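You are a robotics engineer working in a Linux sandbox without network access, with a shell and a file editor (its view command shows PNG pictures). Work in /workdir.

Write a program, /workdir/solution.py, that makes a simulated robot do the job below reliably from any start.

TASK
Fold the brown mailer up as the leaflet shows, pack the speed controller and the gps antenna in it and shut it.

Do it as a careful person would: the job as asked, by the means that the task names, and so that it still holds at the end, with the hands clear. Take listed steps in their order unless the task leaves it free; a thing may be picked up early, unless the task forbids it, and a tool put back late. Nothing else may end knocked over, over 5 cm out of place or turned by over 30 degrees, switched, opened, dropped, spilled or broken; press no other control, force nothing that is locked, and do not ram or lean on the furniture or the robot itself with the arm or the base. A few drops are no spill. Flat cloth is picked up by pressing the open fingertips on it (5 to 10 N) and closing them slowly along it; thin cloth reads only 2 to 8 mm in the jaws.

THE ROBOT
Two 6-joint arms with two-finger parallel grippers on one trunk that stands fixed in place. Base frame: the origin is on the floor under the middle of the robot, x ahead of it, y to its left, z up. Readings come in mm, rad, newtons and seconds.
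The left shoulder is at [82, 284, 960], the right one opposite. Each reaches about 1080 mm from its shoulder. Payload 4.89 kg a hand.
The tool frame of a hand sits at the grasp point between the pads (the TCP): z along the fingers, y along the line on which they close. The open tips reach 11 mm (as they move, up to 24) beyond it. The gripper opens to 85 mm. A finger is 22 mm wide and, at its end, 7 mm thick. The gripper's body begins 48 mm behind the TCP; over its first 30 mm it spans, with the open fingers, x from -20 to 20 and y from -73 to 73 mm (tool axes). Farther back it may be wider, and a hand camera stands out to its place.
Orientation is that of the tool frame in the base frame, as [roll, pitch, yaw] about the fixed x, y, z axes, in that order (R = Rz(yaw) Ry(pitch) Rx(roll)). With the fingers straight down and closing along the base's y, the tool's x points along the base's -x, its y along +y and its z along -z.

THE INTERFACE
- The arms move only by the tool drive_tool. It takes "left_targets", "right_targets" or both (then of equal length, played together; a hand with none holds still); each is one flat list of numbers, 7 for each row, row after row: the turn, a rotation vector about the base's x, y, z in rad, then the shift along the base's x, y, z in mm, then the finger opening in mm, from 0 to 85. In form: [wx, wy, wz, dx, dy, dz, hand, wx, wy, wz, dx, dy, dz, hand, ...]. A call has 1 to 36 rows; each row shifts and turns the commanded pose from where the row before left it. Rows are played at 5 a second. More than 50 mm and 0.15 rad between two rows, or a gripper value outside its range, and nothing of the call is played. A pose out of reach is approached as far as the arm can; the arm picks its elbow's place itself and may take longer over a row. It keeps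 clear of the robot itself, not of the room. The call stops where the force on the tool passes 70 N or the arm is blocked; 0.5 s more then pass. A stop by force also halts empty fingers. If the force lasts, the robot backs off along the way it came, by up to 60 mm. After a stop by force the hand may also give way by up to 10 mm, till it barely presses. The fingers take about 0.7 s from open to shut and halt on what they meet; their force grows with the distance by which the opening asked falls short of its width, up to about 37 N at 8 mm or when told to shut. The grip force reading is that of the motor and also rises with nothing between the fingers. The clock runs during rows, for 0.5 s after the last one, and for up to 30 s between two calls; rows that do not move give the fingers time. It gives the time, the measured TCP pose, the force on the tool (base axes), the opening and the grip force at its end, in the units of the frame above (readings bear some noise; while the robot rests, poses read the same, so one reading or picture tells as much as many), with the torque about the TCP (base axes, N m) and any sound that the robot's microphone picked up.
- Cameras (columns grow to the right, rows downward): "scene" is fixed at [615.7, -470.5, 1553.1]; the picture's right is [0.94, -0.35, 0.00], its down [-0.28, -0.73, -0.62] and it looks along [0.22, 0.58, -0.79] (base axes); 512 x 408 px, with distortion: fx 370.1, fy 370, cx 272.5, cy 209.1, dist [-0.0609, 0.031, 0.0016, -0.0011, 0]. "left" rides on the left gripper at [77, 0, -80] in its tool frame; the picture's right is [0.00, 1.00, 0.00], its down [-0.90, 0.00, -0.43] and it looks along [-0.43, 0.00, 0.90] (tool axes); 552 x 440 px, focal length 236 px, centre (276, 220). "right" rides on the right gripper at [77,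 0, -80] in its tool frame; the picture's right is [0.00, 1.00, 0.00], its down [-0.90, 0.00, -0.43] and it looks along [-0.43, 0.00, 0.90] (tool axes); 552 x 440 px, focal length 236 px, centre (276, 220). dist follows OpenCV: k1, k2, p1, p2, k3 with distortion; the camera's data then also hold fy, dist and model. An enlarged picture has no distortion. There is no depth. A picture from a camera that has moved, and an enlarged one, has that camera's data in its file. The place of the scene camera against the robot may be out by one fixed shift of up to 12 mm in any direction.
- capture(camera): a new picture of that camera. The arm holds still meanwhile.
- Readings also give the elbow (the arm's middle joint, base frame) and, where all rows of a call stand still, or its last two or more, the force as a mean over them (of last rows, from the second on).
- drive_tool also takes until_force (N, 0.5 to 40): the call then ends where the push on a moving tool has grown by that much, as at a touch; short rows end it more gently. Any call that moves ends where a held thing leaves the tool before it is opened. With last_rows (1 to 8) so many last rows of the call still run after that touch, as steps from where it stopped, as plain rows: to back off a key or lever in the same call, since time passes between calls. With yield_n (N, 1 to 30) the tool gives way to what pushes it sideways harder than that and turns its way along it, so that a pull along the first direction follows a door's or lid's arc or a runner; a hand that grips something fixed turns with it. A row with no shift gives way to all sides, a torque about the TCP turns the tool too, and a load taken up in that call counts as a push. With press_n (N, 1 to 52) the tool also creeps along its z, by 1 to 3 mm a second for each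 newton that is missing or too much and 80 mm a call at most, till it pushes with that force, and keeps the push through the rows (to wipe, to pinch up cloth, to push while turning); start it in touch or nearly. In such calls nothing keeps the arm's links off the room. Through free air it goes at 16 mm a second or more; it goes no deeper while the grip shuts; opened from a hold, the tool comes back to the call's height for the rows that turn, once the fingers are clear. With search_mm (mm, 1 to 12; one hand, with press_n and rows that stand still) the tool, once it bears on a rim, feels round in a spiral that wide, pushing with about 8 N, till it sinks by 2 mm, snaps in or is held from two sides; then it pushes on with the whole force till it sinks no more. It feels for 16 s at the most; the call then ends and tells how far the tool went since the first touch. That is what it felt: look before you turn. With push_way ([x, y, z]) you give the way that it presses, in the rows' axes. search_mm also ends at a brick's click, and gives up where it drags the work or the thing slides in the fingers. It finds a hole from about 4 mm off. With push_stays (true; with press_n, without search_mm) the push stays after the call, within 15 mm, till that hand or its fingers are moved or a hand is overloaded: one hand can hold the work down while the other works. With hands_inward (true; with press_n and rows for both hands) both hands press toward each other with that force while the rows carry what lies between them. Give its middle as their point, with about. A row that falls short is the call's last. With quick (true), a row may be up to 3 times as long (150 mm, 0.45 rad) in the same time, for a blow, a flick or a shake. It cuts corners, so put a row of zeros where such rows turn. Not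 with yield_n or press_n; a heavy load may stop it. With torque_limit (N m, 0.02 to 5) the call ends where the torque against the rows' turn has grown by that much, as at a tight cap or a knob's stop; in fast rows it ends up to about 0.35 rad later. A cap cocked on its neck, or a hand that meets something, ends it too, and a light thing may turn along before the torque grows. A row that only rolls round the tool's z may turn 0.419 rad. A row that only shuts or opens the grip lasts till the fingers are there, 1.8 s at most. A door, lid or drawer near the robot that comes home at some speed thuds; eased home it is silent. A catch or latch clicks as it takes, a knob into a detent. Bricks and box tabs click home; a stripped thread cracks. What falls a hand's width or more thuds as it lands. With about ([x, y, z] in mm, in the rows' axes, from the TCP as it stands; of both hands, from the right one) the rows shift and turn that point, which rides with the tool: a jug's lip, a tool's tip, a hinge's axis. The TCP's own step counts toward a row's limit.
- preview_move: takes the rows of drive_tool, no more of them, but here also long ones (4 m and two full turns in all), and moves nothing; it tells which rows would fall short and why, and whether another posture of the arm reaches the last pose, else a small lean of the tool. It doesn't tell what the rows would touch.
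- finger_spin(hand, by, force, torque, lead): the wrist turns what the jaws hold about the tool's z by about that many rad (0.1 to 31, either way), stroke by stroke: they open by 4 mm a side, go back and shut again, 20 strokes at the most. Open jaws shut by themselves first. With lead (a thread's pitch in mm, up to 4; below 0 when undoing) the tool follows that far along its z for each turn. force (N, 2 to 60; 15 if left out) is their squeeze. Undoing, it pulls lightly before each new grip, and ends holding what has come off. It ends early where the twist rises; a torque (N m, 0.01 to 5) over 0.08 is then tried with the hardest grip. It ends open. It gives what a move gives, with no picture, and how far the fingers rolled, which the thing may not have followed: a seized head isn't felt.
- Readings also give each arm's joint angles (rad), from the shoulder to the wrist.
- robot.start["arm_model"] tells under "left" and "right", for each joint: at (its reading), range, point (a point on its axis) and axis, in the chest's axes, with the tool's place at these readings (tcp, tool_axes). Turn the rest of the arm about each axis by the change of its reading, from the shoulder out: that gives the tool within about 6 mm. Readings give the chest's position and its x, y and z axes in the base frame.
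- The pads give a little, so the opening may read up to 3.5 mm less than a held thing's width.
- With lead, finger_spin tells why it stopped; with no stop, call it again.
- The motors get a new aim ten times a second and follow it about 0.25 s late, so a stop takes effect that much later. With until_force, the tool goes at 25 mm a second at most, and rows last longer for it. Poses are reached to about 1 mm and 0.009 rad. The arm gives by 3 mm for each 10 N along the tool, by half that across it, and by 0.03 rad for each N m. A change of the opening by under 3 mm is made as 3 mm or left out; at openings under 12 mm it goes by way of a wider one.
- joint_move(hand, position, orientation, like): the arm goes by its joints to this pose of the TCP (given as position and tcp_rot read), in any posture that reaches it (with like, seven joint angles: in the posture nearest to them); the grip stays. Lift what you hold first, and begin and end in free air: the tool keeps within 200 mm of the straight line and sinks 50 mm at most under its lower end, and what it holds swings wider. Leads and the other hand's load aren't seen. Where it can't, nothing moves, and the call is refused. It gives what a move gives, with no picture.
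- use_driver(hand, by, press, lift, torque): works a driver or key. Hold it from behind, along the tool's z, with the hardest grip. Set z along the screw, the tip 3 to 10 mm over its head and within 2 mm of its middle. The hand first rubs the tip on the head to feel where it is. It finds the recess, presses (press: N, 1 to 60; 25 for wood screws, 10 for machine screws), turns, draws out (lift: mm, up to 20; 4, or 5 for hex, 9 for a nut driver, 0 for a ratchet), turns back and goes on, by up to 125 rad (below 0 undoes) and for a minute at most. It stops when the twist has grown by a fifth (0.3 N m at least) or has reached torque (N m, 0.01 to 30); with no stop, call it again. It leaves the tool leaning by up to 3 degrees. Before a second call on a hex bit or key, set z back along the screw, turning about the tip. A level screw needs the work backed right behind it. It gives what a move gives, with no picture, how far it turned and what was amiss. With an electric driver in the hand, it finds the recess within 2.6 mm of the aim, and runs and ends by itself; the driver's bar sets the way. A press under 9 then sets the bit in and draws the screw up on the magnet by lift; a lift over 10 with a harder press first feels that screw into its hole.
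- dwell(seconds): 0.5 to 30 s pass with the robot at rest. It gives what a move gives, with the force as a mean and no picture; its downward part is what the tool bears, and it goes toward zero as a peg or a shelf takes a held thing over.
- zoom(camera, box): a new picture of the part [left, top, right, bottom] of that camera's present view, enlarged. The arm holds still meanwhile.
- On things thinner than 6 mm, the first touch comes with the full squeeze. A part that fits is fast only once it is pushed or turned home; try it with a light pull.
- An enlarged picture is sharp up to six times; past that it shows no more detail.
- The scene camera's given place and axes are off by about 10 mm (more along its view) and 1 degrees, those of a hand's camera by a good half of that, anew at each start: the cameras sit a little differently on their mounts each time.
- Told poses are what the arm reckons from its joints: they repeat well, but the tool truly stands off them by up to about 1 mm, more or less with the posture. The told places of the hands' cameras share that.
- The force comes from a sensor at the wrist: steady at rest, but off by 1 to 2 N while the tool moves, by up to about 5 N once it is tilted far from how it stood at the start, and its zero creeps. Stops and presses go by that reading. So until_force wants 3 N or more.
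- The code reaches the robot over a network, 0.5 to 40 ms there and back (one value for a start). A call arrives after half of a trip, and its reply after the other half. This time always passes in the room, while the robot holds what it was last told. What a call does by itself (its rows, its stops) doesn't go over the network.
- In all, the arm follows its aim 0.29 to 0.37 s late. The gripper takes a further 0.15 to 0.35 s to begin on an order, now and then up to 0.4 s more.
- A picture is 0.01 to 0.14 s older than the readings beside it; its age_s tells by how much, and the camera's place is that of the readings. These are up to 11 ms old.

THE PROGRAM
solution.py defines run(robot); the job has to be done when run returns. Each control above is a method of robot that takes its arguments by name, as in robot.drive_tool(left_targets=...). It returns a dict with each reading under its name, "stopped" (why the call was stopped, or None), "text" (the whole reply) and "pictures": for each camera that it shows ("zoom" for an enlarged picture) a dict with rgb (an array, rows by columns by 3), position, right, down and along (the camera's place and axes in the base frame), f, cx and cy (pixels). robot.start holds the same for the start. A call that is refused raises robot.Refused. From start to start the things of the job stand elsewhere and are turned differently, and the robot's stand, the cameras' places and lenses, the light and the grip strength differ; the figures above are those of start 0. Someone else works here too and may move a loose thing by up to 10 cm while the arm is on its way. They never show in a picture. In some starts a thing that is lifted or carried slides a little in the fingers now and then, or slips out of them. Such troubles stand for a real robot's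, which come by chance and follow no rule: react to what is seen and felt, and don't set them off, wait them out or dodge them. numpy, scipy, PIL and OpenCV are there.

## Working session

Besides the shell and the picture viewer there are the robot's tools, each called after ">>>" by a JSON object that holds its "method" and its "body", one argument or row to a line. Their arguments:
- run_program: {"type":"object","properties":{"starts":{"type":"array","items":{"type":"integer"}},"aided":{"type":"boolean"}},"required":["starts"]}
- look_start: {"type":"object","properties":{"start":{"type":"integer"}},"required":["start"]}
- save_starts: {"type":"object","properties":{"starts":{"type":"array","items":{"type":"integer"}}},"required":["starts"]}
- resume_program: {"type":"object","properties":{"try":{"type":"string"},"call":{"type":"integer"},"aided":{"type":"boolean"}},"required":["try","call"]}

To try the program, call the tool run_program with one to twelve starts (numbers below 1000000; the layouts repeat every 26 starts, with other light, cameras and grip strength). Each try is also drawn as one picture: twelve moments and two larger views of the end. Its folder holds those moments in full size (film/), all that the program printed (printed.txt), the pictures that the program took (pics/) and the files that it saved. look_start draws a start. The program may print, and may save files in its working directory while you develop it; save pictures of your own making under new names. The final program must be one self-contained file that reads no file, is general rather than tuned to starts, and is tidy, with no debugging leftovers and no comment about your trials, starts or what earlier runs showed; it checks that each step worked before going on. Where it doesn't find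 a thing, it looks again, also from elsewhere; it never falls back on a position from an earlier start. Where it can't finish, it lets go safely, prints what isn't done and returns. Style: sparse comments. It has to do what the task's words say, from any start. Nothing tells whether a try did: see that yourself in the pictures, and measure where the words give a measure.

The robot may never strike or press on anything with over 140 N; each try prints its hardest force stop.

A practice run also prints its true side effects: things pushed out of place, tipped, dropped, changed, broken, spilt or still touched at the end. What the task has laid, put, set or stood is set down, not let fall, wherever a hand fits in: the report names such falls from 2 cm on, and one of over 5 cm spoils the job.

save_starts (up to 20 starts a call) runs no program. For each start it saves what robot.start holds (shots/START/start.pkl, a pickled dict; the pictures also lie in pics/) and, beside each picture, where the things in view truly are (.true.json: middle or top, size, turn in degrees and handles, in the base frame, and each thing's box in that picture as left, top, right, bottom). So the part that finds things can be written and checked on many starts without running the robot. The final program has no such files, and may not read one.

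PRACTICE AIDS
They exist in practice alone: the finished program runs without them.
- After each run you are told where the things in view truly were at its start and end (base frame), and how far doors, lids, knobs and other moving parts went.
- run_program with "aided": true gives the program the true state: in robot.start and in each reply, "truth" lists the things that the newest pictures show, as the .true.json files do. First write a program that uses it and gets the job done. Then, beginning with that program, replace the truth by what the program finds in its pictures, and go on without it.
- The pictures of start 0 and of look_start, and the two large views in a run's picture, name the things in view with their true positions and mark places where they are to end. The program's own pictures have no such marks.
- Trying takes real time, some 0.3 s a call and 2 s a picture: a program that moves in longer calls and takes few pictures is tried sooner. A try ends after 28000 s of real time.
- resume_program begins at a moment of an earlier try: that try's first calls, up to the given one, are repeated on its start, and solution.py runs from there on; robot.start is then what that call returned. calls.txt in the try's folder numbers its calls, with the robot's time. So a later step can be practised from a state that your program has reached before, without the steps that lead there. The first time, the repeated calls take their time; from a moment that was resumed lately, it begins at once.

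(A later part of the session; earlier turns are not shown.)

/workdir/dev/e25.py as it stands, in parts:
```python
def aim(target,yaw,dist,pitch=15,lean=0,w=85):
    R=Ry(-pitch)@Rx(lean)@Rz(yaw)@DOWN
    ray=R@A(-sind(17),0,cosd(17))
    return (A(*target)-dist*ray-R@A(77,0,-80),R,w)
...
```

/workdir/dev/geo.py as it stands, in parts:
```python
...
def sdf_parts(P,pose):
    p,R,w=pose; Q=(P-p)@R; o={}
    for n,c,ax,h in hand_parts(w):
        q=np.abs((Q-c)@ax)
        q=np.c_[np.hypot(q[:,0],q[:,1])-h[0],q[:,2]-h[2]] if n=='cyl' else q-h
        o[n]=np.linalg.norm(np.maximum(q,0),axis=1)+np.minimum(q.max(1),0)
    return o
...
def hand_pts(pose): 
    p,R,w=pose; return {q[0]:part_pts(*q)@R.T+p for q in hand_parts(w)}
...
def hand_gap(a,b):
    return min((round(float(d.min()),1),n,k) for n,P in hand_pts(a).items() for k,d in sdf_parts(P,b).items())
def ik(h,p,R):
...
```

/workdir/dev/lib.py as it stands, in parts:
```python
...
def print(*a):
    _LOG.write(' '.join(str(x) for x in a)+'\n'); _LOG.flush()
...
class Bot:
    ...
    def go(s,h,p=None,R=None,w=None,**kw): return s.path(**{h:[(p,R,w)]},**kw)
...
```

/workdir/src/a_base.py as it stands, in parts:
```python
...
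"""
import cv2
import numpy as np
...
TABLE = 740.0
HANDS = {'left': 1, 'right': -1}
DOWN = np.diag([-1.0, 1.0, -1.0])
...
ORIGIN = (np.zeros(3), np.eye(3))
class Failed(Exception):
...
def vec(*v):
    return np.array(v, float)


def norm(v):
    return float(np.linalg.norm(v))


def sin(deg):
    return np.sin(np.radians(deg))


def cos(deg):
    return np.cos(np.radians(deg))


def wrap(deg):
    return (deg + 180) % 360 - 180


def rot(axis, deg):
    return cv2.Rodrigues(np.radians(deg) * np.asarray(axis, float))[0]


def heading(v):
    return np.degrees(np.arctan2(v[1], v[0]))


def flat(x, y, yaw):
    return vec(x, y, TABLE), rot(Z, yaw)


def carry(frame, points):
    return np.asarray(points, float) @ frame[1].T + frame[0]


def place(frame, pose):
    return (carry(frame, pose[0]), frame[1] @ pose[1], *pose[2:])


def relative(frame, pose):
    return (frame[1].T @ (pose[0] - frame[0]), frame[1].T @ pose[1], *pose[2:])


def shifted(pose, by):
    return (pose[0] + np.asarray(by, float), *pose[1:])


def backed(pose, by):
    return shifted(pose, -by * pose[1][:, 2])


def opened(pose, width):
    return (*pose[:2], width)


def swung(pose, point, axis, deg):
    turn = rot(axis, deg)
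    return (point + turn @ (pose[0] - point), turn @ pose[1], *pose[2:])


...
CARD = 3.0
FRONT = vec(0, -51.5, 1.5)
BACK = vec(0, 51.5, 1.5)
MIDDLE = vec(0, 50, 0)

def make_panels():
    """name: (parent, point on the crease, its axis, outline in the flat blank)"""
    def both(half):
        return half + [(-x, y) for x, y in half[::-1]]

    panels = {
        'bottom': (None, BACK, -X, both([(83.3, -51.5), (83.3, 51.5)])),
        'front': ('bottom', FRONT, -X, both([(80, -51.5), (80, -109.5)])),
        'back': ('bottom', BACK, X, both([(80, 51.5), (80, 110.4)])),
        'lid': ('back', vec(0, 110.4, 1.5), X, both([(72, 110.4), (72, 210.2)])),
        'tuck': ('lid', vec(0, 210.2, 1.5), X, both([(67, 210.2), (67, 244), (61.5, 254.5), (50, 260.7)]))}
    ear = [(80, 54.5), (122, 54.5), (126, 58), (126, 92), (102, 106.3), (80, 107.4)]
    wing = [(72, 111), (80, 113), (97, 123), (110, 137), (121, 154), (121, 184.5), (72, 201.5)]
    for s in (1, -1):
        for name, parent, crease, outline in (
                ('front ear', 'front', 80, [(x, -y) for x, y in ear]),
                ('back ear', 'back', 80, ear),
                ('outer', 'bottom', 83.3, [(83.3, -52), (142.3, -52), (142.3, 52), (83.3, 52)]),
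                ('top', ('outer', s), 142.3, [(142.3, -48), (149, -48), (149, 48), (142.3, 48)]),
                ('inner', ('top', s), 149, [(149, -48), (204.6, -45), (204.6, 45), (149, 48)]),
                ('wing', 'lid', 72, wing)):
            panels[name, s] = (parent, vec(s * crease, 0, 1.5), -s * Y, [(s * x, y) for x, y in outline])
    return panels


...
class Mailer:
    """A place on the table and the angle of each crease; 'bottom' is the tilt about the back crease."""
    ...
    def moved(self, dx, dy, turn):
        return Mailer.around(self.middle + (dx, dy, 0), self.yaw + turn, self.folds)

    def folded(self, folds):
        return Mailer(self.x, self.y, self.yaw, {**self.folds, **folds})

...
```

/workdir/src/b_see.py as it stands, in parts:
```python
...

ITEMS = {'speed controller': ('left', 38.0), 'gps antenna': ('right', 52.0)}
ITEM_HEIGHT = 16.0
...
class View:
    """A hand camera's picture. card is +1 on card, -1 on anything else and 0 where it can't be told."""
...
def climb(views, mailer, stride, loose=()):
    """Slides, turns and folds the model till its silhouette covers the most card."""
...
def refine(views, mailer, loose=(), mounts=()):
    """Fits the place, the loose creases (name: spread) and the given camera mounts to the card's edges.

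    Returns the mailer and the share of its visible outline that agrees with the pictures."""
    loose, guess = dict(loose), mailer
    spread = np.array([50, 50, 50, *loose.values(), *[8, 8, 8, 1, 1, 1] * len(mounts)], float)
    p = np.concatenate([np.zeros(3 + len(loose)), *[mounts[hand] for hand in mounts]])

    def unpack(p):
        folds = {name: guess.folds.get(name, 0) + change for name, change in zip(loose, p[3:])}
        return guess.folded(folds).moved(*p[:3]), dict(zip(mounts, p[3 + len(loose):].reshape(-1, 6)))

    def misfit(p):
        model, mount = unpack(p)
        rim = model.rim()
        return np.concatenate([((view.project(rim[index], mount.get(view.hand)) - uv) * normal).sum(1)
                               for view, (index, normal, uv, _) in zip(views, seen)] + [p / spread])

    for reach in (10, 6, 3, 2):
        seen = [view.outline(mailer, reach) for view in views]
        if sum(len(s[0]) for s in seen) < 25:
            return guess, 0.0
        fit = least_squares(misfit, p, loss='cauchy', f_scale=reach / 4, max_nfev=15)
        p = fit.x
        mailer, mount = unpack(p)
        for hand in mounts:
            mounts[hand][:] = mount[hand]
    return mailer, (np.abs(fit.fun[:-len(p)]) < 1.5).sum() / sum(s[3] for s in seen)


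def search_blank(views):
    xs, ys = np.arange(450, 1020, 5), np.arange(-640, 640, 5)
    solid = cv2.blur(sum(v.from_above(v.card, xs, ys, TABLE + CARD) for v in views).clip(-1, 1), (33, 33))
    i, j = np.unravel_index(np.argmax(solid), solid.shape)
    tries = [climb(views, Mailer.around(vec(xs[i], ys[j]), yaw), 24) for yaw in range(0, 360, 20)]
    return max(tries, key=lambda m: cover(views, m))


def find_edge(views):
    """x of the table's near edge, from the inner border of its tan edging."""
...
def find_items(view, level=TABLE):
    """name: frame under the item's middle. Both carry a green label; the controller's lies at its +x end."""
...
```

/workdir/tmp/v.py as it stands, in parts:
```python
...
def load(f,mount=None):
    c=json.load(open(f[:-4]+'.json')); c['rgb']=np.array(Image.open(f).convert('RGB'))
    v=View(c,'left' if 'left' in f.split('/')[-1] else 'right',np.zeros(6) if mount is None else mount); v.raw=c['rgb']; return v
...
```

```bash
cd /workdir && sed -i 's/^MIDDLE = vec(0, 50, 0)/MIDDLE = vec(0, 51.5, 0)/' src/a_base.py && sed -i 's/^import cv2$/import re\n\nimport cv2/' src/a_base.py && cat > src/c_arms.py <<'E'
# ---------------------------------------------------------------- moving

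def tip_length(width):
    return np.sqrt(57.5 ** 2 - (width / 2 - 5.7) ** 2) - 33


def tips(point, spin=0, lean=0, toward=0, width=0, pad=0):
    """Fingertips (or the pad on one side) at point, closing along x turned by spin, the wrist leaning to a heading."""
    axes = rot((-sin(toward), cos(toward), 0), lean) @ rot(Z, spin + 90) @ DOWN
    return point - axes @ vec(0, pad * width / 2, tip_length(width)), axes, width


def lookout(target, distance, twist, pitch=0, lean=0):
    """The pose from which the hand's camera sees target clear of the fingers."""
    axes = rot(Y, -pitch) @ rot(X, -lean) @ rot(Z, twist) @ DOWN
    return target - axes @ (distance * vec(-sin(17), 0, cos(17)) + (77, 0, -80)), axes, 85


def turn_between(a, b):
    return Rotation.from_matrix(b[1] @ a[1].T).as_rotvec()


def straight(a, b, step):
    turn = turn_between(a, b)
    n = int(np.ceil(max(norm(b[0] - a[0]) / step, norm(turn) / 0.14, 1)))
    return [(a[0] + t * (b[0] - a[0]), rot(turn, np.degrees(t)) @ a[1], a[2] + t * (b[2] - a[2]))
            for t in np.arange(1, n + 1) / n]


def swing_and_twist(pose, near):
    """The tool's tilt from the vertical as a rotation vector, and its twist about the vertical closest to near."""
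    axis = np.cross(-Z, pose[1][:, 2])
    swing = axis / max(norm(axis), 1e-9) * np.degrees(np.arctan2(norm(axis), -pose[1][2, 2]))
    return np.append(swing, near + wrap(heading(rot(swing, -1) @ pose[1] @ -X) - near))


class Arms:
    def __init__(self, robot):
        self.robot, self.reading, self.clicks = robot, robot.start, 0
        self.aim = {hand: opened(self.measured(hand), np.clip(self.width(hand), 0, 85)) for hand in HANDS}

    def measured(self, hand):
        axes = Rotation.from_euler('xyz', self.reading[hand + '_tcp_rot']).as_matrix()
        return vec(*self.reading[hand + '_position']), axes

    def width(self, hand):
        return self.reading[hand + '_width']

    def sync(self, hand):
        self.aim[hand] = opened(self.measured(hand), self.aim[hand][2])

    def play(self, rows, **options):
        self.reading = self.robot.drive_tool(**{hand + '_targets': [float(v) for row in r for v in row]
                                                for hand, r in rows.items()}, **options)
        self.clicks += 'click' in self.reading['text']
        return self.reading['stopped']

    def drive(self, ways, step=45, **options):
        """Leads each hand straight from pose to pose. Tells whether an until_force move ended at a touch."""
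        fine = {hand: [pose for a, b in zip([self.aim[hand], *way], way) for pose in straight(a, b, step)]
                for hand, way in ways.items()}
        count = max(map(len, fine.values()))
        fine = {hand: way + way[-1:] * (count - len(way)) for hand, way in fine.items()}
        for first in range(0, count, 36):
            rows = {}
            for hand, way in fine.items():
                part = [self.aim[hand], *way[first:first + 36]]
                rows[hand] = [(*turn_between(a, b), *(b[0] - a[0]), b[2]) for a, b in zip(part, part[1:])]
                self.aim[hand] = part[-1]
            stopped = self.play(rows, **options)
            if stopped:
                row = re.search(r'in row (\d+)', self.reading['text'])
                done = first + int(row.group(1)) if row else count
                for hand, way in fine.items():
                    self.aim[hand] = opened(self.measured(hand), way[min(done, count) - 1][2])
                if 'left the tool' in self.reading['text']:
                    return done < count and self.drive({h: way[done:] for h, way in fine.items()}, step, **options)
                if 'until_force' in options:
                    return True
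                raise Failed(f'the arm was stopped ({stopped})')
        for hand in ways:
            if norm(self.measured(hand)[0] - self.aim[hand][0]) > 25 and 'press_n' not in options:
                raise Failed(f'the {hand} hand fell short')
        return False

    def move(self, hand, poses, frame=ORIGIN, **options):
        return self.drive({hand: [place(frame, pose) for pose in poses]}, **options)

    def travel(self, ways):
        """Through free air, twisting the way round that the wrist can follow."""
        glides = {}
        for hand, way in ways.items():
            self.sync(hand)
            joints, a, glides[hand] = np.degrees(self.reading[hand + '_joint angles']), self.aim[hand], []
            begin = swing_and_twist(a, HANDS[hand] * (joints[6] - joints[0]))
            for b in way:
                end = swing_and_twist(b, -20 * HANDS[hand])
                n = int(np.ceil(max(norm(b[0] - a[0]) / 44, norm(end - begin) / 7.5, 1)))
                for t in np.arange(1, n + 1) / n:
                    *swing, twist = begin + t * (end - begin)
                    axes = rot(swing, 1) @ rot(Z, twist) @ DOWN
                    glides[hand].append((a[0] + t * (b[0] - a[0]), axes, a[2] + t * (b[2] - a[2])))
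                a, begin = b, end
        self.drive(glides)

    def grip(self, hand, width):
        self.drive({hand: [opened(self.aim[hand], width)]})
        return self.width(hand)

    def withdraw(self, hand, by):
        self.drive({hand: [backed(self.aim[hand], by)]})

    def press(self, hands, force, **options):
        if self.play({hand: [(0, 0, 0, 0, 0, 0, self.aim[hand][2])] * 7 for hand in hands},
                     press_n=force, push_way=[0, 0, -1], **options):
            raise Failed(f"the arm was stopped ({self.reading['stopped']})")
        for hand in hands:
            self.sync(hand)


# ---------------------------------------------------------------- finger paths in the mailer's frame

def front_pinch(width=0, radius=15):
    """The right hand on the front wall, in the coordinates of the flat blank."""
    return swung(tips(FRONT + (-42, 0, radius), -90, 25, 180, width), FRONT, X, 90)


def scoop_path():
    """One finger under the overhanging front wall, then up with it and in along it."""
    raised = swung(ORIGIN, FRONT, -X, 35)
    axes = place(raised, front_pinch())[1]
    lifting = [(vec(-42, y, z) - axes @ vec(0, -15, tip_length(30)), axes, 30) for y, z in (
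        (-160, 70), (-150, 35), (-128, -13), (-99, -13), (-97, 0), (-92, 12), (-86, 22))]
    return lifting + [place(raised, pose) for pose in (
        shifted(front_pinch(16, 32), (0, 0, 6.5)), shifted(front_pinch(8, 20), (0, 0, 2.5)), front_pinch(6))]


def ear_path(s, wall, lean):
    """Sweeps the ear on side s of the front (-1) or back (1) wall, which leans out by lean, well past square."""
    path = []
    for angle, radius, height, bearing in ((-40, 40, 20, -10), (0, 32, 20, -5), (30, 30, 20, 0), (60, 30, 20, 5),
                                           (90, 30, 20, 10), (115, 32, 19, 15), (135, 33, 17, 20), (156, 33, 14, 25)):
        inward = radius * sin(angle)
        y, z = 51.5 + height * sin(lean) - inward * cos(lean), 1.5 + height * cos(lean) + inward * sin(lean)
        point = vec(s * (80 + radius * cos(angle)), wall * y, max(z, 13) - 2.5)
        path.append(tips(point, s * 30, 45, 90 - s * (90 + wall * bearing)))
    clear = shifted(path[-1], (0, -8 * wall, 0))
    return [backed(path[0], 100), *path, clear, backed(clear, 110)]


def at_wall(s, x, z, width=0, y=5, lean=0, spin=2, tilt=22):
    """The inner pad's tip at x, z by side wall s, the hand tilted away from the back wall."""
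    point = vec(s * x, y, z)
    return swung(tips(point, s * spin, lean, 90 - 90 * s, width, s), point, X, tilt)


def raise_path(s):
    """Stands the side flap up from behind while the mailer lies on its back."""
    behind = at_wall(s, 180, -40, spin=30, tilt=90)
    return [shifted(behind, (0, -100, 0)), behind] + [
        at_wall(s, 83.3 + 100 * cos(a) + gap * sin(a), 1.5 + 100 * sin(a) - gap * cos(a), 0, 5, lean, spin, tilt)
        for a, gap, lean, spin, tilt in ((10, 20, 3, 28, 88), (25, 20, 8, 25, 82), (45, 18, 15, 22, 70),
                                         (60, 16, 20, 20, 60), (75, 13, 22, 17, 52), (90, 11, 20, 15, 45))]


def roll_paths(s):
    """Bends the flap over the ears and down, then squeezes it home from low down while the jaws rise."""
    over = [at_wall(s, 75, 100, 10, 5, 15, 12, 38), at_wall(s, 58, 92, 35, 5, 8, 8, 30),
            at_wall(s, 47, 78, 60, 5, 0, 3, 25)]
    over += [at_wall(s, *p) for p in ((44, 64, 60), (44, 48, 60), (43, 32, 60), (44, 18, 56))]
    squeeze = [at_wall(s, *p) for p in ((50, 14, 46), (55, 14, 38), (59, 15, 32), (62, 17, 27), (65, 19, 23),
                                        (68, 21, 19), (71, 23, 15), (74, 25, 11), (77, 27, 6), (77, 27, 6))]
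    return over, [pose for pose in squeeze for _ in range(2)]


def wing_path(s):
    path = [tips(vec(s * (72 + radius * cos(angle)), 51.5 - radius * sin(angle), 112), s * 30, 45,
                 90 - s * (90 + bearing))
            for angle, radius, bearing in ((-45, 42, -10), (0, 34, -5), (30, 32, 0), (60, 32, 5), (90, 32, 10),
                                           (115, 33, 15), (135, 34, 20), (158, 34, 25))]
    clear = shifted(path[-1], (0, -12, 0))
    return [backed(path[0], 100), *path, clear, backed(clear, 120)]


def tuck_path():
    sweep = [(51.5 - radius * sin(angle), 160.2 + radius * cos(angle))
             for angle, radius in ((-35, 42), (0, 33), (30, 33), (60, 33), (90, 33), (115, 33))]
    return [tips(vec(-10, y, z), -90) for y, z in [(80, 235), *sweep, (18, 235)]]


def astride(angle, width=36):
    """Open jaws over the tuck flap's crease with the lid at angle: one finger on the lid, one on the flap."""
    y, z = 51.5 - 99.8 * sin(angle), 60.4 + 99.8 * cos(angle)
    if angle >= 87:
        return tips(vec(0, y - 2 + width / 2, z + 1.5), -90, width=width)
    flap = max(0, 69 - angle)
    slope, slack = sin(angle) / cos(angle), np.interp(angle, (68, 78), (0, 1.5))
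    depth = (width - 1.5 / cos(angle) - 1.5 / cos(flap) - slack) / (slope + sin(flap) / cos(flap))
    pull = np.interp(angle, (30, 50, 66, 80), (0, 3, 3, 0))
    y += depth * slope + 1.5 / cos(angle) - width / 2 + pull * sin(angle) + 1
    return tips(vec(0, y, z - depth - pull * cos(angle)), -90, width=width)


E
cat > src/d_job.py <<'E'
# ---------------------------------------------------------------- the job

WORK_Y = -100.0
SWEPT = 290.0
PRESS_POINTS = [vec(s * x, y, 0) for s in (1, -1) for x, y in (
    (178, 0), (113, 0), (50, -78), (55, 80), (50, 175), (90, 162), (35, 232))]
SLOTS = {'speed controller': (1, 4), 'gps antenna': (-1, 2)}


class Job:
    def __init__(self, robot):
        self.arms = Arms(robot)
        self.mounts = {hand: np.zeros(6) for hand in HANDS}
        self.mailer = self.edge = self.held = None
        self.items = {}

    # ---- looking

    def capture(self, hand):
        return View(self.arms.robot.capture(camera=hand)['pictures'][hand], hand, self.mounts[hand])

    def look(self, poses):
        self.arms.travel({hand: [pose] for hand, pose in poses.items()})
        return [self.capture(hand) for hand in poses]

    def aside(self, hand):
        return lookout(vec(self.edge + 130, HANDS[hand] * 330, TABLE), 370, -90 * HANDS[hand], 10)

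    def rest(self, hand):
        self.arms.travel({hand: [self.aside(hand)]})

    def note_items(self, views):
        for view in views:
            for name, frame in find_items(view).items():
                if view.hand == ITEMS[name][0] or name not in self.items:
                    self.items[name] = frame

    def survey(self):
        """Finds the blank and the table's edge, and calibrates both hand cameras on the blank."""
        for y, pitch in ((290, 10), (200, 20), (360, 5), (250, 15)):
            for mount in self.mounts.values():
                mount[:] = 0
            wide = {hand: lookout(vec(800, s * y, TABLE), 370, -90 * s, pitch) for hand, s in HANDS.items()}
            views = self.look(wide)
            mailer, agreement = refine(views, search_blank(views))
            self.edge = find_edge(views)
            if agreement < 0.15 or self.edge is None:
                continue
            self.arms.travel({'right': [shifted(wide['right'], (-60, y - 480, 0))]})
            for hand, s in HANDS.items():
                for twist, distance in ((80, 330), (0, 260), (-90, 330)):
                    views += self.look({hand: lookout(mailer.middle, distance, twist * s, 20)})
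                self.arms.travel({hand: [shifted(wide[hand], (-60, s * (480 - y), 0))]})
            for _ in range(2):
                self.mailer, agreement = refine(views, mailer, mounts=self.mounts)
                mailer = self.mailer
            self.edge = find_edge(views)
            if agreement > 0.7 and self.edge:
                return self.note_items(views[:2])
        raise Failed('the flat mailer was not found')

    def find_blank(self):
        for distance, pitch in ((330, 10), (380, 20), (300, 0)):
            views = self.look({hand: lookout(self.mailer.middle + (0, s * 60, 0), distance, -90 * s, pitch, 12)
                               for hand, s in HANDS.items()})
            self.note_items(views)
            for guess in (lambda: climb(views, self.mailer, 16), lambda: search_blank(views)):
                mailer, agreement = refine(views, guess())
                if agreement > 0.7:
                    self.mailer = mailer
                    return
        raise Failed('the flat mailer was lost from sight')

    def observe(self, hands, loose, distance=340):
        """The mailer as the free hands see it from their sides."""
        for pitch in (0, 18, -12):
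            target = carry(self.mailer.panel['bottom'], (0, 10, 40))
            views = self.look({hand: lookout(target, distance, -90 * HANDS[hand], pitch, 30 * HANDS[hand])
                               for hand in hands})
            for guess in (lambda: self.mailer, lambda: climb(views, self.mailer, 16, loose)):
                mailer, agreement = refine(views, guess(), loose)
                if agreement > 0.65:
                    return mailer
        raise Failed('the mailer does not look as it should')

    # ---- the two items

    def find_item(self, name):
        hand = ITEMS[name][0]
        s = HANDS[hand]
        spots = [self.items.pop(name)[0]] if name in self.items else []
        for spot in spots + [vec(self.edge + x, s * y, TABLE) for x, y in ((180, 330), (300, 250), (100, 450))]:
            found = find_items(self.look({hand: lookout(spot, 330, -90 * s, 15)})[0])
            if name in found:
                return found[name]
        raise Failed(f'the {name} was not found')

    def pick(self, name):
        """Returns the hand's pose in the frame of the item that it holds."""
        hand, width = ITEMS[name]
        item = self.items.get(name) or self.find_item(name)
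        for _ in range(6):
            outward = item[0] - (60, 420 * HANDS[hand], TABLE)
            if name == 'gps antenna':
                item = (item[0], rot(Z, heading(outward)))
            elif item[1][:, 0] @ outward < 0:
                item = (item[0], item[1] @ rot(Z, 180))
            lean = np.clip((norm(outward) - 880) / 5, 15, 32)
            grasp = tips(vec(0, 0, 4 + 11 * sin(lean)), -90, lean, 180, width)
            above = opened(backed(grasp, 85), 80)
            self.arms.travel({hand: [shifted(place(item, above), (0, 0, 70)), place(item, above)]})
            seen = find_items(self.capture(hand)).get(name)
            if seen is None or norm(seen[0] - item[0]) > 25:
                item = seen or self.find_item(name)
                continue
            turn = 0 if name == 'gps antenna' else wrap(2 * heading(item[1].T @ seen[1][:, 0])) / 2
            item = (seen[0], item[1] @ rot(Z, turn))
            self.arms.move(hand, [opened(backed(grasp, 30), 80)], item)
            blocked = self.arms.move(hand, [opened(grasp, 80)], item, until_force=8)
            if not blocked and abs(self.arms.grip(hand, width - 12) - width + 1) < 5:
                return opened(grasp, width - 12)
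            self.arms.grip(hand, 80)
            self.arms.withdraw(hand, 120)
        raise Failed(f'the {name} could not be picked up')

    def set_down(self, name, pose, clearance):
        """Lowers the held item till it touches and lets go. Tells whether it was still in the hand."""
        hand, width = ITEMS[name]
        if abs(self.arms.width(hand) - width + 1) > 5:
            return False
        self.arms.move(hand, [shifted(pose, (0, 0, 12))])
        self.arms.move(hand, [shifted(pose, (0, 0, -2))], until_force=4)
        self.arms.grip(hand, width + clearance)
        self.arms.withdraw(hand, 110)
        return True

    def clear_way(self):
        """Moves any item that lies where the mailer or the hands will sweep."""
        for name, (hand, width) in ITEMS.items():
            for attempt in range(5):
                if name not in self.items:
                    self.items[name] = self.find_item(name)
                spot, s = self.items[name][0], HANDS[hand]
                way = np.linspace(self.mailer.middle, vec(self.edge + 110, WORK_Y, TABLE), 10)
                apart = np.linalg.norm(way - spot, axis=1).min() > SWEPT and s * (spot[1] + 30) > 340
                if apart and norm(spot - (60, 420 * s, TABLE)) < 940 and spot[0] > self.edge + 30:
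                    break
                if attempt == 4:
                    raise Failed(f'the {name} could not be moved out of the way')
                grasp = self.pick(name)
                y = max(s * self.mailer.middle[1] + 270, 405 - 35 * s)
                self.items[name] = flat(self.edge + 85, s * y, 0)
                pose = place(self.items[name], grasp)
                self.arms.move(hand, [shifted(self.arms.aim[hand], (0, 0, 25))])
                self.arms.travel({hand: [shifted(pose, (0, 0, 25))]})
                if not self.set_down(name, pose, 20):
                    self.arms.withdraw(hand, 110)
                self.items[name] = self.find_item(name)

    # ---- laying the blank at the table's edge

    def drag(self, goal):
        """One stroke of two pressing fingertips toward the goal."""
        start, rest = self.mailer, wrap(goal.yaw - self.mailer.yaw)
        turn = np.clip(1.25 * rest, -60, 60)
        target = goal.middle if abs(turn) < 60 else vec(self.edge + 115, -60, TABLE)
        shift = 1.08 * (target - start.middle)
        count = int(max(abs(turn) / 4, norm(shift) / 8, 4))
        way = [start.moved(*shift[:2] * min(1, 1.6 * t), turn * max(0, 1.25 * t - 0.25))
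               for t in np.linspace(0, 1, count + 1)]
        tracks = [np.array([carry(m.frame, point) for m in way]) for point in PRESS_POINTS]
        tracks = [t for t in tracks if t[:, 0].min() > self.edge + 20 and t[:, 0].max() < 930]
        pairs = [(a, b) for a in tracks for b in tracks if (a - b)[:, 1].min() > 140]
        if not pairs:
            raise Failed('there is no place to press on the mailer')
        pair = max(pairs, key=lambda p: norm(p[0][0] - p[1][0]) + (p[0] - p[1])[:, 1].min())
        ways = {}
        for (hand, s), track in zip(HANDS.items(), pair):
            axes = [rot(Z, m.yaw - start.yaw - turn / 2) @ rot(X, -25 * s) @ rot(Y, -15) @ rot(Z, 90 * s) @ DOWN
                    for m in way]
            ways[hand] = [(point + 8 * Z - tip_length(0) * a[:, 2], a, 0) for point, a in zip(track, axes)]
        self.arms.travel({hand: [shifted(way[0], (0, 0, 90)), way[0]] for hand, way in ways.items()})
        self.arms.press(HANDS, 10)
        sunk = {hand: (self.arms.aim[hand][0] - way[0][0]) * Z for hand, way in ways.items()}
        self.arms.drive({hand: [shifted(pose, sunk[hand]) for pose in way[1:]] for hand, way in ways.items()},
                        press_n=10, push_way=[0, 0, -1])
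        self.arms.drive({hand: [shifted(self.arms.aim[hand], (0, 0, 90))] for hand in HANDS})

    def lay_at_edge(self):
        goal = Mailer(self.edge + 58.5, WORK_Y, -90)
        for _ in range(12):
            self.clear_way()
            crease = carry(self.mailer.frame, FRONT - 42 * X)
            if (abs(crease[0] - self.edge - 6) < 7 and abs(wrap(self.mailer.yaw + 90)) < 5
                    and abs(self.mailer.y - WORK_Y) < 30):
                return
            self.drag(goal)
            self.find_blank()
        raise Failed('the blank could not be laid at the edge')

    # ---- folding

    def take_hold(self, hand, panel, pose):
        self.held = (hand, panel, pose)

    def bring(self, folds=(), middle=None, yaw=None, lift=0, hop=0):
        """Leads the held panel so that the mailer comes to this place and these folds."""
        hand, panel, pose = self.held
        start = self.mailer
        shift = vec(0, 0, 0) if middle is None else vec(*middle, TABLE) - start.middle
        turn = 0 if yaw is None else yaw - start.yaw
        change = {name: angle - start.folds.get(name, 0) for name, angle in dict(folds).items()}
        count = int(max(norm(shift) / 15, abs(turn) / 6, *(abs(c) / 5 for c in change.values()), 1))
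        way = []
        for t in np.arange(1, count + 1) / count:
            self.mailer = start.moved(*t * shift[:2], t * turn).folded(
                {name: start.folds.get(name, 0) + t * c for name, c in change.items()})
            way.append(shifted(place(self.mailer.panel[panel], pose), (0, 0, t * lift + hop * sin(180 * t))))
        self.arms.drive({hand: way})

    def follow(self, loose):
        """Sees how far the front wall has slid in the pinch and how the creases stand."""
        seen = self.observe(['left'], loose)
        slid = relative(self.mailer.frame, seen.frame)[0][0]
        hand, panel, pose = self.held
        self.take_hold(hand, panel, shifted(pose, (-slid, 0, 0)))
        self.mailer = self.mailer.moved(*slid * self.mailer.frame[1][:2, 0], 0)
        return seen.folds

    def work_place(self, y):
        return min(self.edge + 140, max(self.edge + 70, 745)), y

    def raise_front(self):
        arms = self.arms
        for _ in range(3):
            self.lay_at_edge()
            frame, path = self.mailer.frame, scoop_path()
            hold = place(frame, tips(vec(-40, 15, 8), -90, 20, 180))
            arms.travel({'left': [shifted(hold, (0, 0, 80)), hold], 'right': [place(frame, shifted(path[0], 90 * Z))]})
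            arms.press(['left'], 15, push_stays=True)
            arms.move('right', path, frame, step=20)
            caught = 1.5 < arms.grip('right', 0) < 7
            arms.move('left', [shifted(hold, (0, 20, 90))])
            self.rest('left')
            if caught:
                break
            arms.grip('right', 20)
            arms.withdraw('right', 100)
            self.find_blank()
        else:
            raise Failed('the front wall could not be gripped')
        self.mailer = Mailer(self.mailer.x, self.mailer.y, wrap(self.mailer.yaw), {'front': 35})
        self.take_hold('right', 'front', front_pinch())
        self.bring({'front': 90}, lift=1)
        self.bring(middle=(self.edge + 100, -60), yaw=45, lift=1)
        self.bring(middle=self.work_place(-20), yaw=90, lift=0.5)
        self.follow({'front': 3})

    def raise_back(self):
        arms = self.arms
        for _ in range(3):
            frame = self.mailer.frame
            hold = [tips(vec(*p), 210, 58, 65) for p in ((74, 129, 110), (62, 102, 40), (62, 102, 16))]
            arms.travel({'left': [place(frame, hold[0])]})
            arms.move('left', hold[1:], frame)
            arms.press(['left'], 15, push_stays=True)
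            self.bring({'bottom': 93, 'back': 93, 'front': -3})
            self.bring({'bottom': 125, 'back': 125})
            self.bring({'bottom': 75, 'back': 75, 'front': 15})
            arms.move('left', [tips(vec(*p), 210, 58, 65) for p in ((66, 111, 30), (170, 140, 50), (280, 160, 110))],
                      frame)
            self.bring({'bottom': 0, 'back': 52, 'front': 90})
            self.bring({'front': 118}, lift=0.5)
            self.bring({'front': 85}, lift=0.5)
            folds = self.follow({'front': 3, 'back': 15, 'lid': 6})
            self.mailer = self.mailer.folded({'back': folds['back'], 'lid': folds['lid']})
            if folds['back'] > 38:
                return
        raise Failed('the back wall does not stay up')

    def fold_ears(self, s):
        hand = 'left' if s > 0 else 'right'
        ears = {'front ear': (-1, 90 - self.mailer.folds['front']), 'back ear': (1, 87 - self.mailer.folds['back'])}
        for _ in range(3):
            for name, (wall, lean) in ears.items():
                path = [place(self.mailer.frame, pose) for pose in ear_path(s, wall, max(lean, 0))]
                self.arms.travel({hand: path[:1]})
                self.arms.drive({hand: path[1:]}, step=25)
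                self.mailer = self.mailer.folded({(name, s): 88})
            return

    def roll_side(self, s):
        arms, hand = self.arms, 'left' if s > 0 else 'right'
        clicks, path = arms.clicks, raise_path(s)
        arms.travel({hand: [place(self.mailer.panel['bottom'], path[0])]})
        arms.move(hand, path[1:], self.mailer.panel['bottom'], step=25)
        if s > 0:
            self.bring({'bottom': 89, 'back': 89, 'front': 88}, lift=-3)
        frame, (over, squeeze) = self.mailer.panel['bottom'], roll_paths(s)
        arms.move(hand, over, frame, step=15)
        arms.move(hand, squeeze, frame)
        arms.grip(hand, 26)
        arms.withdraw(hand, 60)
        arms.grip(hand, 0)
        for force in (4, 6, 9):
            arms.move(hand, [at_wall(s, 79, 70, y=0)], frame)
            arms.move(hand, [at_wall(s, 79, 54, y=0)], frame, until_force=force)
            if arms.clicks > clicks:
                break
        else:
            raise Failed('a side wall does not lock')
        arms.move(hand, [at_wall(s, 79, 90, y=0)], frame)
        self.mailer = self.mailer.folded({'back': 90, 'front': 89, ('front ear', s): 90, ('back ear', s): 90,
                                          ('outer', s): 90, ('top', s): 81, ('inner', s): 99})

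    def fold_left_side(self):
        self.fold_ears(1)
        self.rest('left')
        self.bring({'bottom': 85, 'back': 85, 'lid': 0})
        self.bring(lift=-3)
        self.roll_side(1)

    def change_hands(self):
        arms, frame = self.arms, self.mailer.panel['bottom']
        around = at_wall(1, 65, 25, 30)
        arms.move('left', [backed(around, 65), around], frame)
        if not 7 < arms.grip('left', 0) < 14:
            raise Failed('the finished side wall could not be gripped')
        self.take_hold('left', 'bottom', at_wall(1, 80, 25))
        arms.grip('right', 16)
        arms.withdraw('right', 100)
        self.rest('right')

    def fold_right_side(self):
        self.change_hands()
        self.bring({'bottom': 0}, (max(self.edge + 40, 690), 0), hop=3)
        self.fold_ears(-1)
        self.rest('right')
        self.bring({'bottom': 90}, self.work_place(30), lift=-2, hop=3)
        self.roll_side(-1)
        self.arms.withdraw('right', 60)
        self.rest('right')
        self.bring({'bottom': 0}, (max(self.edge + 25, 680), 0), hop=3)
        self.arms.grip('left', 26)
        self.arms.withdraw('left', 110)
        self.held = None

    # ---- packing and shutting

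    def pack(self):
        for name, (hand, width) in ITEMS.items():
            self.mailer = self.observe(HANDS, {'lid': 6})
            self.arms.travel({h: [self.aside(h)] for h in HANDS})
            grasp = self.pick(name)
            s, y = SLOTS[name]
            slot = swung((vec(s * 36, y, CARD), rot(Z, 90)), vec(s * (36 - width / 2), y, CARD), -s * Y, 13)
            pose = place(place(self.mailer.frame, slot), grasp)
            self.arms.move(hand, [shifted(self.arms.aim[hand], (0, 0, 25))])
            over = shifted(pose, (0, 0, 80))
            beside = shifted(over, self.mailer.frame[1] @ (s * 200, -30, 0))
            self.arms.travel({hand: [shifted(beside, (0, 0, -50)), beside, over]})
            self.set_down(name, pose, 7)
            self.arms.travel({hand: [shifted(self.arms.aim[hand], self.mailer.frame[1] @ (s * 200, -30, 30))]})

    def fold_wings(self):
        arms = self.arms
        for (holder, s), sweeper in zip(HANDS.items(), ('right', 'left')):
            self.mailer = self.observe(HANDS, {'lid': 6})
            frame = self.mailer.frame
            above, path = tips(vec(0, 51.5, 245), 90 * s, width=45), wing_path(-s)
            arms.travel({holder: [place(frame, above)], sweeper: [place(frame, shifted(path[0], (-60 * s, 0, 60)))]})
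            arms.move(holder, [tips(vec(0, 51.5, 143), 90 * s, width=45)], frame)
            if not 1.5 < arms.grip(holder, 0) < 7:
                raise Failed('the lid could not be gripped')
            arms.move(sweeper, path, frame, step=25)
            arms.grip(holder, 40)
            arms.move(holder, [above], frame)
            self.mailer = self.mailer.folded({('wing', -s): 88})

    def fold_tuck(self):
        arms = self.arms
        self.mailer = self.observe(HANDS, {'lid': 6, ('wing', 1): 10, ('wing', -1): 10})
        frame, path = self.mailer.frame, tuck_path()

        def beside(out, y, width):
            return tips(vec(50 + out, y, 105 + out), 90, 45, 0, width)

        arms.travel({'left': [place(frame, beside(90, 40, 45))]})
        arms.move('left', [beside(0, 40, 45), beside(0, 49, 8), beside(0, 50, 0)], frame)
        arms.grip('left', 0)
        arms.travel({'right': [place(frame, path[0])]})
        arms.move('right', path[1:], frame, step=25)
        arms.move('left', [beside(0, 40, 45), beside(90, 40, 45)], frame)
        self.mailer = self.mailer.folded({'tuck': 53, ('wing', 1): 100})

    def shut(self):
        arms = self.arms
        self.mailer = self.observe(HANDS, {'lid': 6, 'tuck': 15, ('wing', 1): 10, ('wing', -1): 10})
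        frame = self.mailer.frame
        hold = [tips(vec(x, -5, z), 90, 35, 0) for x, z in ((140, 180), (86, 100), (86, 70))]
        arms.travel({'left': [place(frame, hold[0])]})
        arms.move('left', hold[1:], frame)
        arms.press(['left'], 6, push_stays=True)
        arms.travel({'right': [place(frame, shifted(astride(0), (0, 3, 85)))]})
        arms.move('right', [shifted(astride(0), (0, 2, 20)), astride(0)], frame)
        arms.move('right', [astride(a) for a in (10, 20, 30, 36, 42, 48, *range(52, 72, 2), 72, 76, 80, 85, 88, 90)],
                  frame)
        arms.move('right', [shifted(astride(90), (0, 0, -4)), shifted(astride(90), (0, 0, 80))], frame)
        arms.move('left', hold[1::-1], frame)
        self.mailer = self.mailer.folded({'lid': 90, 'tuck': 90, ('wing', 1): 90, ('wing', -1): 90})
        self.mailer = self.observe(HANDS, {'lid': 10})

    def let_go(self):
        for hand in HANDS:
            self.arms.sync(hand)
            self.arms.grip(hand, min(85, self.arms.width(hand) + 14))
            self.arms.withdraw(hand, 90)

    def steps(self):
        return (('find the mailer', self.survey),
                ('fold the front wall', self.raise_front),
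                ('fold the back wall', self.raise_back),
                ('fold the first side', self.fold_left_side),
                ('fold the second side', self.fold_right_side),
                ('pack the items', self.pack),
                ('fold the wings', self.fold_wings),
                ('fold the tuck flap', self.fold_tuck),
                ('shut the lid', self.shut))


def run(robot):
    job = Job(robot)
    steps = job.steps()
    for done, (_, step) in enumerate(steps):
        try:
            step()
        except (Failed, robot.Refused) as trouble:
            print(f'Stopped: {trouble}. Not done:', ', '.join(name for name, _ in steps[done:]))
            job.let_go()
            return
    print('The mailer is packed and shut.')
E
sed -i 's/^LABEL_OFFSET.*//' src/b_see.py; tail -5 src/b_see.py; python3 -c "
import pickle; s=pickle.load(open('shots/0/start.pkl','rb')); print(s.keys()); print(s['left_joint angles'] if 'left_joint angles' in s else None)"; grep -h "NOTE" runs/*/log.txt runs/*/*/log.txt 2>/dev/null | cut -c1-200 | sed 's/NOTE [0-9]*//; s/[0-9.]\+/N/g' | sort | uniq -c | sort -rn | head -20
```

```text
            axes = axes @ rot(Z, 180 * np.argmin(fins))
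            found['speed controller'] = (centre - 25 * axes[:, 0], axes)
    return found


dict_keys(['stopped', 'text', 'time_s', 'left_position', 'left_tcp_rot', 'left_wrist_force', 'left_ft_torque', 'left_width', 'left_finger_force', 'left_joint angles', 'left_elbow', 'right_position', 'right_tcp_rot', 'right_wrist_force', 'right_ft_torque', 'right_width', 'right_finger_force', 'right_joint angles', 'right_elbow', 'chest position', 'chest axes', 'pictures', 'arm_model'])
[-0.161, 0.202, 0.0, 1.773, 1.976, 1.571, -0.161]
     17    hardest press of base, trunk or arm so far: N N stops so far: N
     14    stopped in row N (right hand): the force on the tool changed by as much as was asked; the commanded pose now lies on the row's line, as far along as the tool got
      5    right hand out of reach, approached as far as the arm can: row N (row N: joint N at its end (N is at the shoulder); short by N mm and N rad)
      3    stopped in row N (right hand): the held thing left the tool; the commanded pose is now the measured one
      3    left hand out of reach, approached as far as the arm can: row N (row N: joint N at its end (N is at the shoulder); short by N mm and N rad)
      2    stops so far: N, the hardest at N N
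      2    heard: click
      1    the left forearm leant on something, up to N N hardest press of base, trunk or arm so far: N N stops so far: N stopped in row N (left hand): the arm was blocked (forearm on something outs
      1    stops so far: N, the hardest at N N stopped in row N (right hand): the force on the tool passed its limit at N N (the readings are from after the stop); the commanded pose is now the measu
      1    stopped in row N (left hand): the force on the tool changed by as much as was asked; the commanded pose now lies on the row's line, as far along as the tool got
      1    right hand out of reach, approached as far as the arm can: row N (row N: the arm would meet the robot's body; short by N mm and N rad)
```

```bash
cd /workdir && cat > dev/mock.py <<'E'
import sys,os,glob,json,pickle,inspect
os.chdir('/workdir'); sys.path.insert(0,'dev')
import geo
exec(''.join(open(f).read() for f in sorted(glob.glob('src/*.py'))))
np.set_printoptions(precision=0,suppress=True,linewidth=160)
LIM=np.degrees([[-2.967,2.967],[-1.658,1.954],[.035,2.862],[-1.152,4.764],[-2.967,2.967],[-3.054,3.054]])
def truth(n):
    T=json.load(open(glob.glob(f'shots/{n}/pics/*scene.true.json')[0])); T=T if isinstance(T,list) else T.get('things',T)
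    return {t['name']:np.r_[t['centre'][:2],t.get('yaw',0)] for t in T if t.get('centre')}
EDGE={0:680,4:680,11:680,16:680,12:628,19:628,20:628,21:628,22:610,23:560}
def where():
    st=[f.function for f in inspect.stack()[2:9]]; ln=[f.lineno for f in inspect.stack()[2:9]]
    o=[(f,l) for f,l in zip(st,ln) if hasattr(Job,f) and f not in ('look','rest','bring')]
    return (f'{o[0][0]}:{o[0][1]}' if o else '?'),'travel' in st
G={}
for k,c in CORNERS.items():
    P=c[:len(c)//2,:2].astype(np.float32); g=np.stack(np.meshgrid(np.arange(-210,211,8.),np.arange(-112,262,8.)),-1).reshape(-1,2)
    g=g[[cv2.pointPolygonTest(P,(float(a),float(b)),False)>=0 for a,b in g]]; G[k]=np.vstack([np.c_[g,np.full(len(g),1.5)],RIMS[k][::2]])
ISS={}
class Mock:
    class Refused(Exception): pass
    def __init__(s,n,full):
        s.n=n; s.full=full; s.start=pickle.load(open(f'shots/{n}/start.pkl','rb')); s.E=EDGE.get(n,580); T=truth(n); s.t=0; s.calls=0; s.pics=0
        s.m=Mailer(*T['brown mailer']); s.items={k:flat(*T[k]) for k in ITEMS}; s.carry={}
        s.P={h:(vec(*s.start[h+'_position']),Rotation.from_euler('xyz',s.start[h+'_tcp_rot']).as_matrix(),85) for h in HANDS}
        s.q={h:np.degrees(geo.ik(h,*s.P[h][:2])[0]) for h in HANDS}; s.w={h:85 for h in HANDS}
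    def issue(s,kind,val):
        k=(s.at,kind); ISS.setdefault(k,{}); ISS[k][s.n]=min(ISS[k].get(s.n,1e9),val)
    def capture(s,camera): s.pics+=1; return {'pictures':{camera:None}}
    def drive_tool(s,**k):
        s.at,free=where(); s.calls+=1
        R={h:np.reshape(k[h+'_targets'],(-1,7)) for h in HANDS if h+'_targets' in k}; N=len(next(iter(R.values()))); assert 0<N<=36; s.t+=N*.2+.5
        for i in range(N):
            for h,r in R.items():
                r=r[i]; assert norm(r[:3])<=.15 and norm(r[3:6])<=50 and 0<=r[6]<=85,(s.at,r)
                s.P[h]=(s.P[h][0]+r[3:6],rot(r[:3],np.degrees(1))@s.P[h][1],r[6]); s.w[h]=r[6]
                res=geo.ik(h,*s.P[h][:2])
                if res is None: s.issue(h+' OUT',0); continue
                j=np.degrees(res[0]); j[5]=s.q[h][5]+wrap(j[5]-s.q[h][5]); j[3]=s.q[h][3]+wrap(j[3]-s.q[h][3]); s.q[h]=j
                mg=np.minimum(j-LIM[:,0],LIM[:,1]-j); mg[2]-=12
                if mg.min()<4: s.issue(f'{h} joint{mg.argmin()}',mg.min())
                p=res[1]; pts=np.vstack([np.linspace(p[2],p[3],20),np.linspace(p[3],p[4]+(p[4]-p[3])*.35,8),np.linspace(p[4],p[5],6)])
                dx=s.E-pts[:,0]; dz=pts[:,2]-740; d=np.where((dx>0)&(dz>0),np.hypot(dx,dz),np.maximum(dx,dz)).min()-45
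                if d<12: s.issue(h+' arm-table',d)
                if s.full:
                    for nm,Q in geo.hand_pts(s.P[h]).items():
                        dx=s.E-Q[:,0]; dz=Q[:,2]-740; d=np.where((dx>0)&(dz>0),np.hypot(dx,dz),np.maximum(dx,dz)).min()
                        if d<3: s.issue(h+' hand-table',d)
                        d=(Q[:,0]-s.E-330-(Q[:,2]-740)*.25).max()
                        if d>0 and 'pad' not in nm and Q[:,2].min()<1050 and abs(Q[:,1].mean())<300: s.issue(h+' leaflet',-d)
                    if free and job.mailer:
                        C=np.vstack([carry(job.mailer.panel[k_],g) for k_,g in G.items()]); d=min(v.min() for v in geo.sdf_parts(C,s.P[h]).values())
                        if d<15 and 'drag' not in s.at: s.issue(h+' travel-mailer',d)
            if s.full and norm(s.P['left'][0]-s.P['right'][0])<420:
                d=geo.hand_gap(s.P['left'],s.P['right'])[0]
                if d<15: s.issue('hand-hand',d)
            A=[geo.ik(h,*s.P[h][:2]) for h in HANDS]
            if all(A):
                L=[np.vstack([np.linspace(a[1][i_],a[1][i_+1],6) for i_ in (2,3,4)]+[np.linspace(a[1][5],s.P[h][0]-100*s.P[h][1][:,2],5)]) for a,h in zip(A,HANDS)]
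                d=np.linalg.norm(L[0][:,None]-L[1],axis=2).min()-100
                if d<10: s.issue('arm-arm',d)
        o={'stopped':None,'text':'click'}
        for h in HANDS:
            w=s.w[h]; held=s.carry.get(h)
            for nm,f in s.items.items():
                if not held and norm(f[0]-s.P[h][0])<40 and w<ITEMS[nm][1]-2: held=s.carry[h]=(nm,relative(s.P[h][:2],f))
            if held:
                s.items[held[0]]=place(s.P[h][:2],held[1])
                if w>ITEMS[held[0]][1]: del s.carry[h]
                else: w=ITEMS[held[0]][1]-1
            if w==0: w=9.6 if 'change' in s.at else 3
            o.update({h+'_position':s.P[h][0],h+'_tcp_rot':Rotation.from_matrix(s.P[h][1]).as_euler('xyz'),h+'_width':w,h+'_joint angles':np.radians(np.insert(s.q[h],2,0))})
        return o
class View:
    def __init__(s,p,hand,m): s.hand=hand; s.origin=np.zeros(3)
def refine(v,m,loose=(),mounts=()): return (m if m.folds else R.m),.9
search_blank=lambda v:R.m
climb=lambda v,m,*a:m
find_edge=lambda v:R.E
find_items=lambda v,level=0:dict(R.items)
_drag=Job.drag
def drag(s,goal):
    _drag(s,goal); rest=wrap(goal.yaw-s.mailer.yaw); turn=np.clip(1.25*rest,-60,60)
    t=goal.middle if abs(turn)<60 else vec(s.edge+115,-60,TABLE); R.m=s.mailer.moved(*((t-s.mailer.middle)*.97)[:2],turn*.75)
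Job.drag=drag
def go(n,full):
    global R,job
    R=Mock(n,full); job=Job(R)
    for name,step in job.steps():
        try: step()
        except Failed as e: print(n,'FAILED',name,e); break
    return R
if __name__=='__main__':
    full=sys.argv[1]=='f'
    for n in ([int(a) for a in sys.argv[2:]] or range(26)): r=go(n,full)
    print('time',round(r.t),'calls',r.calls,'pics',r.pics)
    for (at,kind),v in ISS.items(): print(at,kind,'n=',len(v),'min',round(min(v.values())),'@',min(v,key=v.get))
E
time python3 dev/mock.py q
```

```text
0 FAILED fold the front wall the speed controller could not be moved out of the wayTraceback (most recent call last):
  File "/workdir/dev/mock.py", line 95, in <module>
    for n in ([int(a) for a in sys.argv[2:]] or range(26)): r=go(n,full)
                                                              ~~^^^^^^^^
  File "/workdir/dev/mock.py", line 90, in go
    try: step()
         ~~~~^^
  File "<string>", line 836, in raise_back
KeyError: 'lid'

real	0m1.555s
user	0m1.593s
sys	0m0.080s
```

```bash
cd /workdir && python3 - <<'E'
s=open('src/d_job.py').read()
a=s.index("    def clear_way(self)"); b=s.index("    # ---- laying the blank")
s=s[:a]+'''    def room_at(self, spot):
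        """How far spot lies outside what the mailer and the hands will sweep."""
        stops = [self.mailer.middle, vec(self.edge + 110, WORK_Y, TABLE), vec(*self.work_place(20), TABLE)]
        way = np.vstack([np.linspace(a, b, 10) for a, b in zip(stops, stops[1:])])
        return np.linalg.norm(way - spot, axis=1).min() - SWEPT

    def clear_way(self):
        for name, (hand, _) in ITEMS.items():
            s = HANDS[hand]
            for attempt in range(5):
                if name not in self.items:
                    self.items[name] = self.find_item(name)
                spot = self.items[name][0]
                if self.room_at(spot) > 0 and norm(spot - (60, 420 * s, TABLE)) < 940:
                    break
                if attempt == 4:
                    raise Failed(f'the {name} could not be moved out of the way')
                grasp = self.pick(name)
                parks = (flat(self.edge + 85, s * y, 0) for y in range(300, 900, 10))
                self.items[name] = next(park for park in parks if self.room_at(park[0]) > 25)
                pose = place(self.items[name], grasp)
                self.arms.move(hand, [shifted(self.arms.aim[hand], (0, 0, 25))])
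                self.arms.travel({hand: [shifted(pose, (0, 0, 25))]})
                if not self.set_down(name, pose, 20):
                    self.arms.withdraw(hand, 110)
                self.items[name] = self.find_item(name)

'''+s[b:]
s=s.replace("self.mailer = self.mailer.folded({'back': folds['back'], 'lid': folds['lid']})","self.mailer = self.mailer.folded({'back': folds['back']})")
open('src/d_job.py','w').write(s)
E
time python3 dev/mock.py q
```

```text
time 313 calls 149 pics 30
find_blank:624 right joint2 n= 1 min -5 @ 0
find_blank:624 right OUT n= 1 min 0 @ 0
drag:746 right OUT n= 1 min 0 @ 0
drag:746 right joint2 n= 1 min -2 @ 0
raise_front:803 arm-arm n= 22 min -93 @ 19
fold_right_side:909 left OUT n= 4 min 0 @ 0
set_down:694 left joint2 n= 26 min -3 @ 0
set_down:694 left OUT n= 4 min 0 @ 0
pack:927 left OUT n= 4 min 0 @ 0
pack:927 left joint2 n= 4 min 4 @ 0
set_down:694 right joint2 n= 26 min -5 @ 11
set_down:694 right OUT n= 4 min 0 @ 0
pack:927 right OUT n= 4 min 0 @ 0
pack:927 right joint2 n= 4 min 3 @ 11
change_hands:895 right joint3 n= 17 min -2 @ 23
real	0m35.248s
user	0m35.310s
sys	0m0.128s
```

```bash
cd /workdir && cat > tmp/t7.py <<'E'
import sys; sys.argv=['x']; __name__='m'
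exec(open('/workdir/dev/mock.py').read())
print({(tuple(np.round(s['chest position'],-1)),tuple(np.round(s['arm_model']['left']['joints'][0]['point'] if 'joints' in s['arm_model']['left'] else [0],-1))) for s in (pickle.load(open(f'shots/{n}/start.pkl','rb')) for n in range(26))})
for E in (580,680):
  for Y0 in (-100,-160):
    f=flat(E+58.5,Y0,-90)
    for hp in (tips(vec(-40,15,8),-90,20,180),tips(vec(-30,35,8),-90,10,90),tips(vec(-30,35,8),-90,0,90),tips(vec(-40,35,8),-90,35,170)):
        hold=place(f,hp); a=geo.ik('left',*hold[:2]); o=[]
        for P in scoop_path()[::3]:
            P=place(f,P); b=geo.ik('right',*P[:2])
            L=[np.vstack([np.linspace(a_[1][i_],a_[1][i_+1],6) for i_ in (2,3,4)]+[np.linspace(a_[1][5],Q[0]-100*Q[1][:,2],5)]) for a_,Q in ((a,hold),(b,P))] if a else [np.zeros((1,3))]*2
            o.append(round(np.linalg.norm(L[0][:,None]-L[1],axis=2).min()))
        print(E,Y0,o)
    print(np.array(a[1][2:]).tolist() and np.array(a[1][2:]).round().tolist(),np.array(b[1][2:]).round().tolist(),np.degrees(b[0]))
E
python3 tmp/t7.py; sed -n 803p <(cat src/*.py)
```

```text
{((np.float64(-0.0), np.float64(-0.0), np.float64(960.0)), (np.int64(0),))}
580 -100 [207, 207, 184, 179]
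580 -100 [275, 256, 237, 229]
580 -100 [230, 237, 211, 210]
580 -100 [254, 235, 218, 207]
[[371.0, 320.0, 1232.0], [641.0, 240.0, 958.0], [604.0, 119.0, 958.0], [700.0, 90.0, 966.0]] [[305.0, -185.0, 1215.0], [397.0, -99.0, 844.0], [311.0, -6.0, 844.0], [377.0, 55.0, 889.0]] [ 43.  53. 108. 188. 144. 132.]
580 -160 [211, 207, 186, 179]
580 -160 [277, 256, 237, 229]
580 -160 [232, 237, 213, 210]
580 -160 [258, 235, 218, 207]
[[378.0, 290.0, 1211.0], [653.0, 184.0, 953.0], [608.0, 66.0, 953.0], [700.0, 30.0, 966.0]] [[323.0, -208.0, 1218.0], [388.0, -158.0, 835.0], [310.0, -57.0, 835.0], [377.0, -5.0, 889.0]] [ 38.  53. 115. 200. 142. 125.]
680 -100 [205, 207, 183, 179]
680 -100 [223, 252, 222, 229]
680 -100 [228, 237, 210, 210]
680 -100 [252, 235, 218, 207]
[[415.0, 321.0, 1171.0], [735.0, 238.0, 961.0], [703.0, 115.0, 961.0], [800.0, 90.0, 966.0]] [[346.0, -200.0, 1185.0], [485.0, -97.0, 833.0], [410.0, 5.0, 833.0], [477.0, 55.0, 889.0]] [ 36.  58.  96. 187. 141. 123.]
680 -160 [208, 207, 185, 179]
680 -160 [0, 0, 0, 0]
680 -160 [230, 237, 212, 210]
680 -160 [256, 235, 218, 207]
[[421.0, 292.0, 1145.0], [746.0, 182.0, 956.0], [706.0, 62.0, 956.0], [800.0, 30.0, 966.0]] [[359.0, -228.0, 1193.0], [477.0, -155.0, 827.0], [410.0, -47.0, 827.0], [477.0, -5.0, 889.0]] [ 32.  57. 103. 198. 139. 117.]
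            arms.travel({'left': [shifted(hold, (0, 0, 80)), hold], 'right': [place(frame, shifted(path[0], 90 * Z))]})
```

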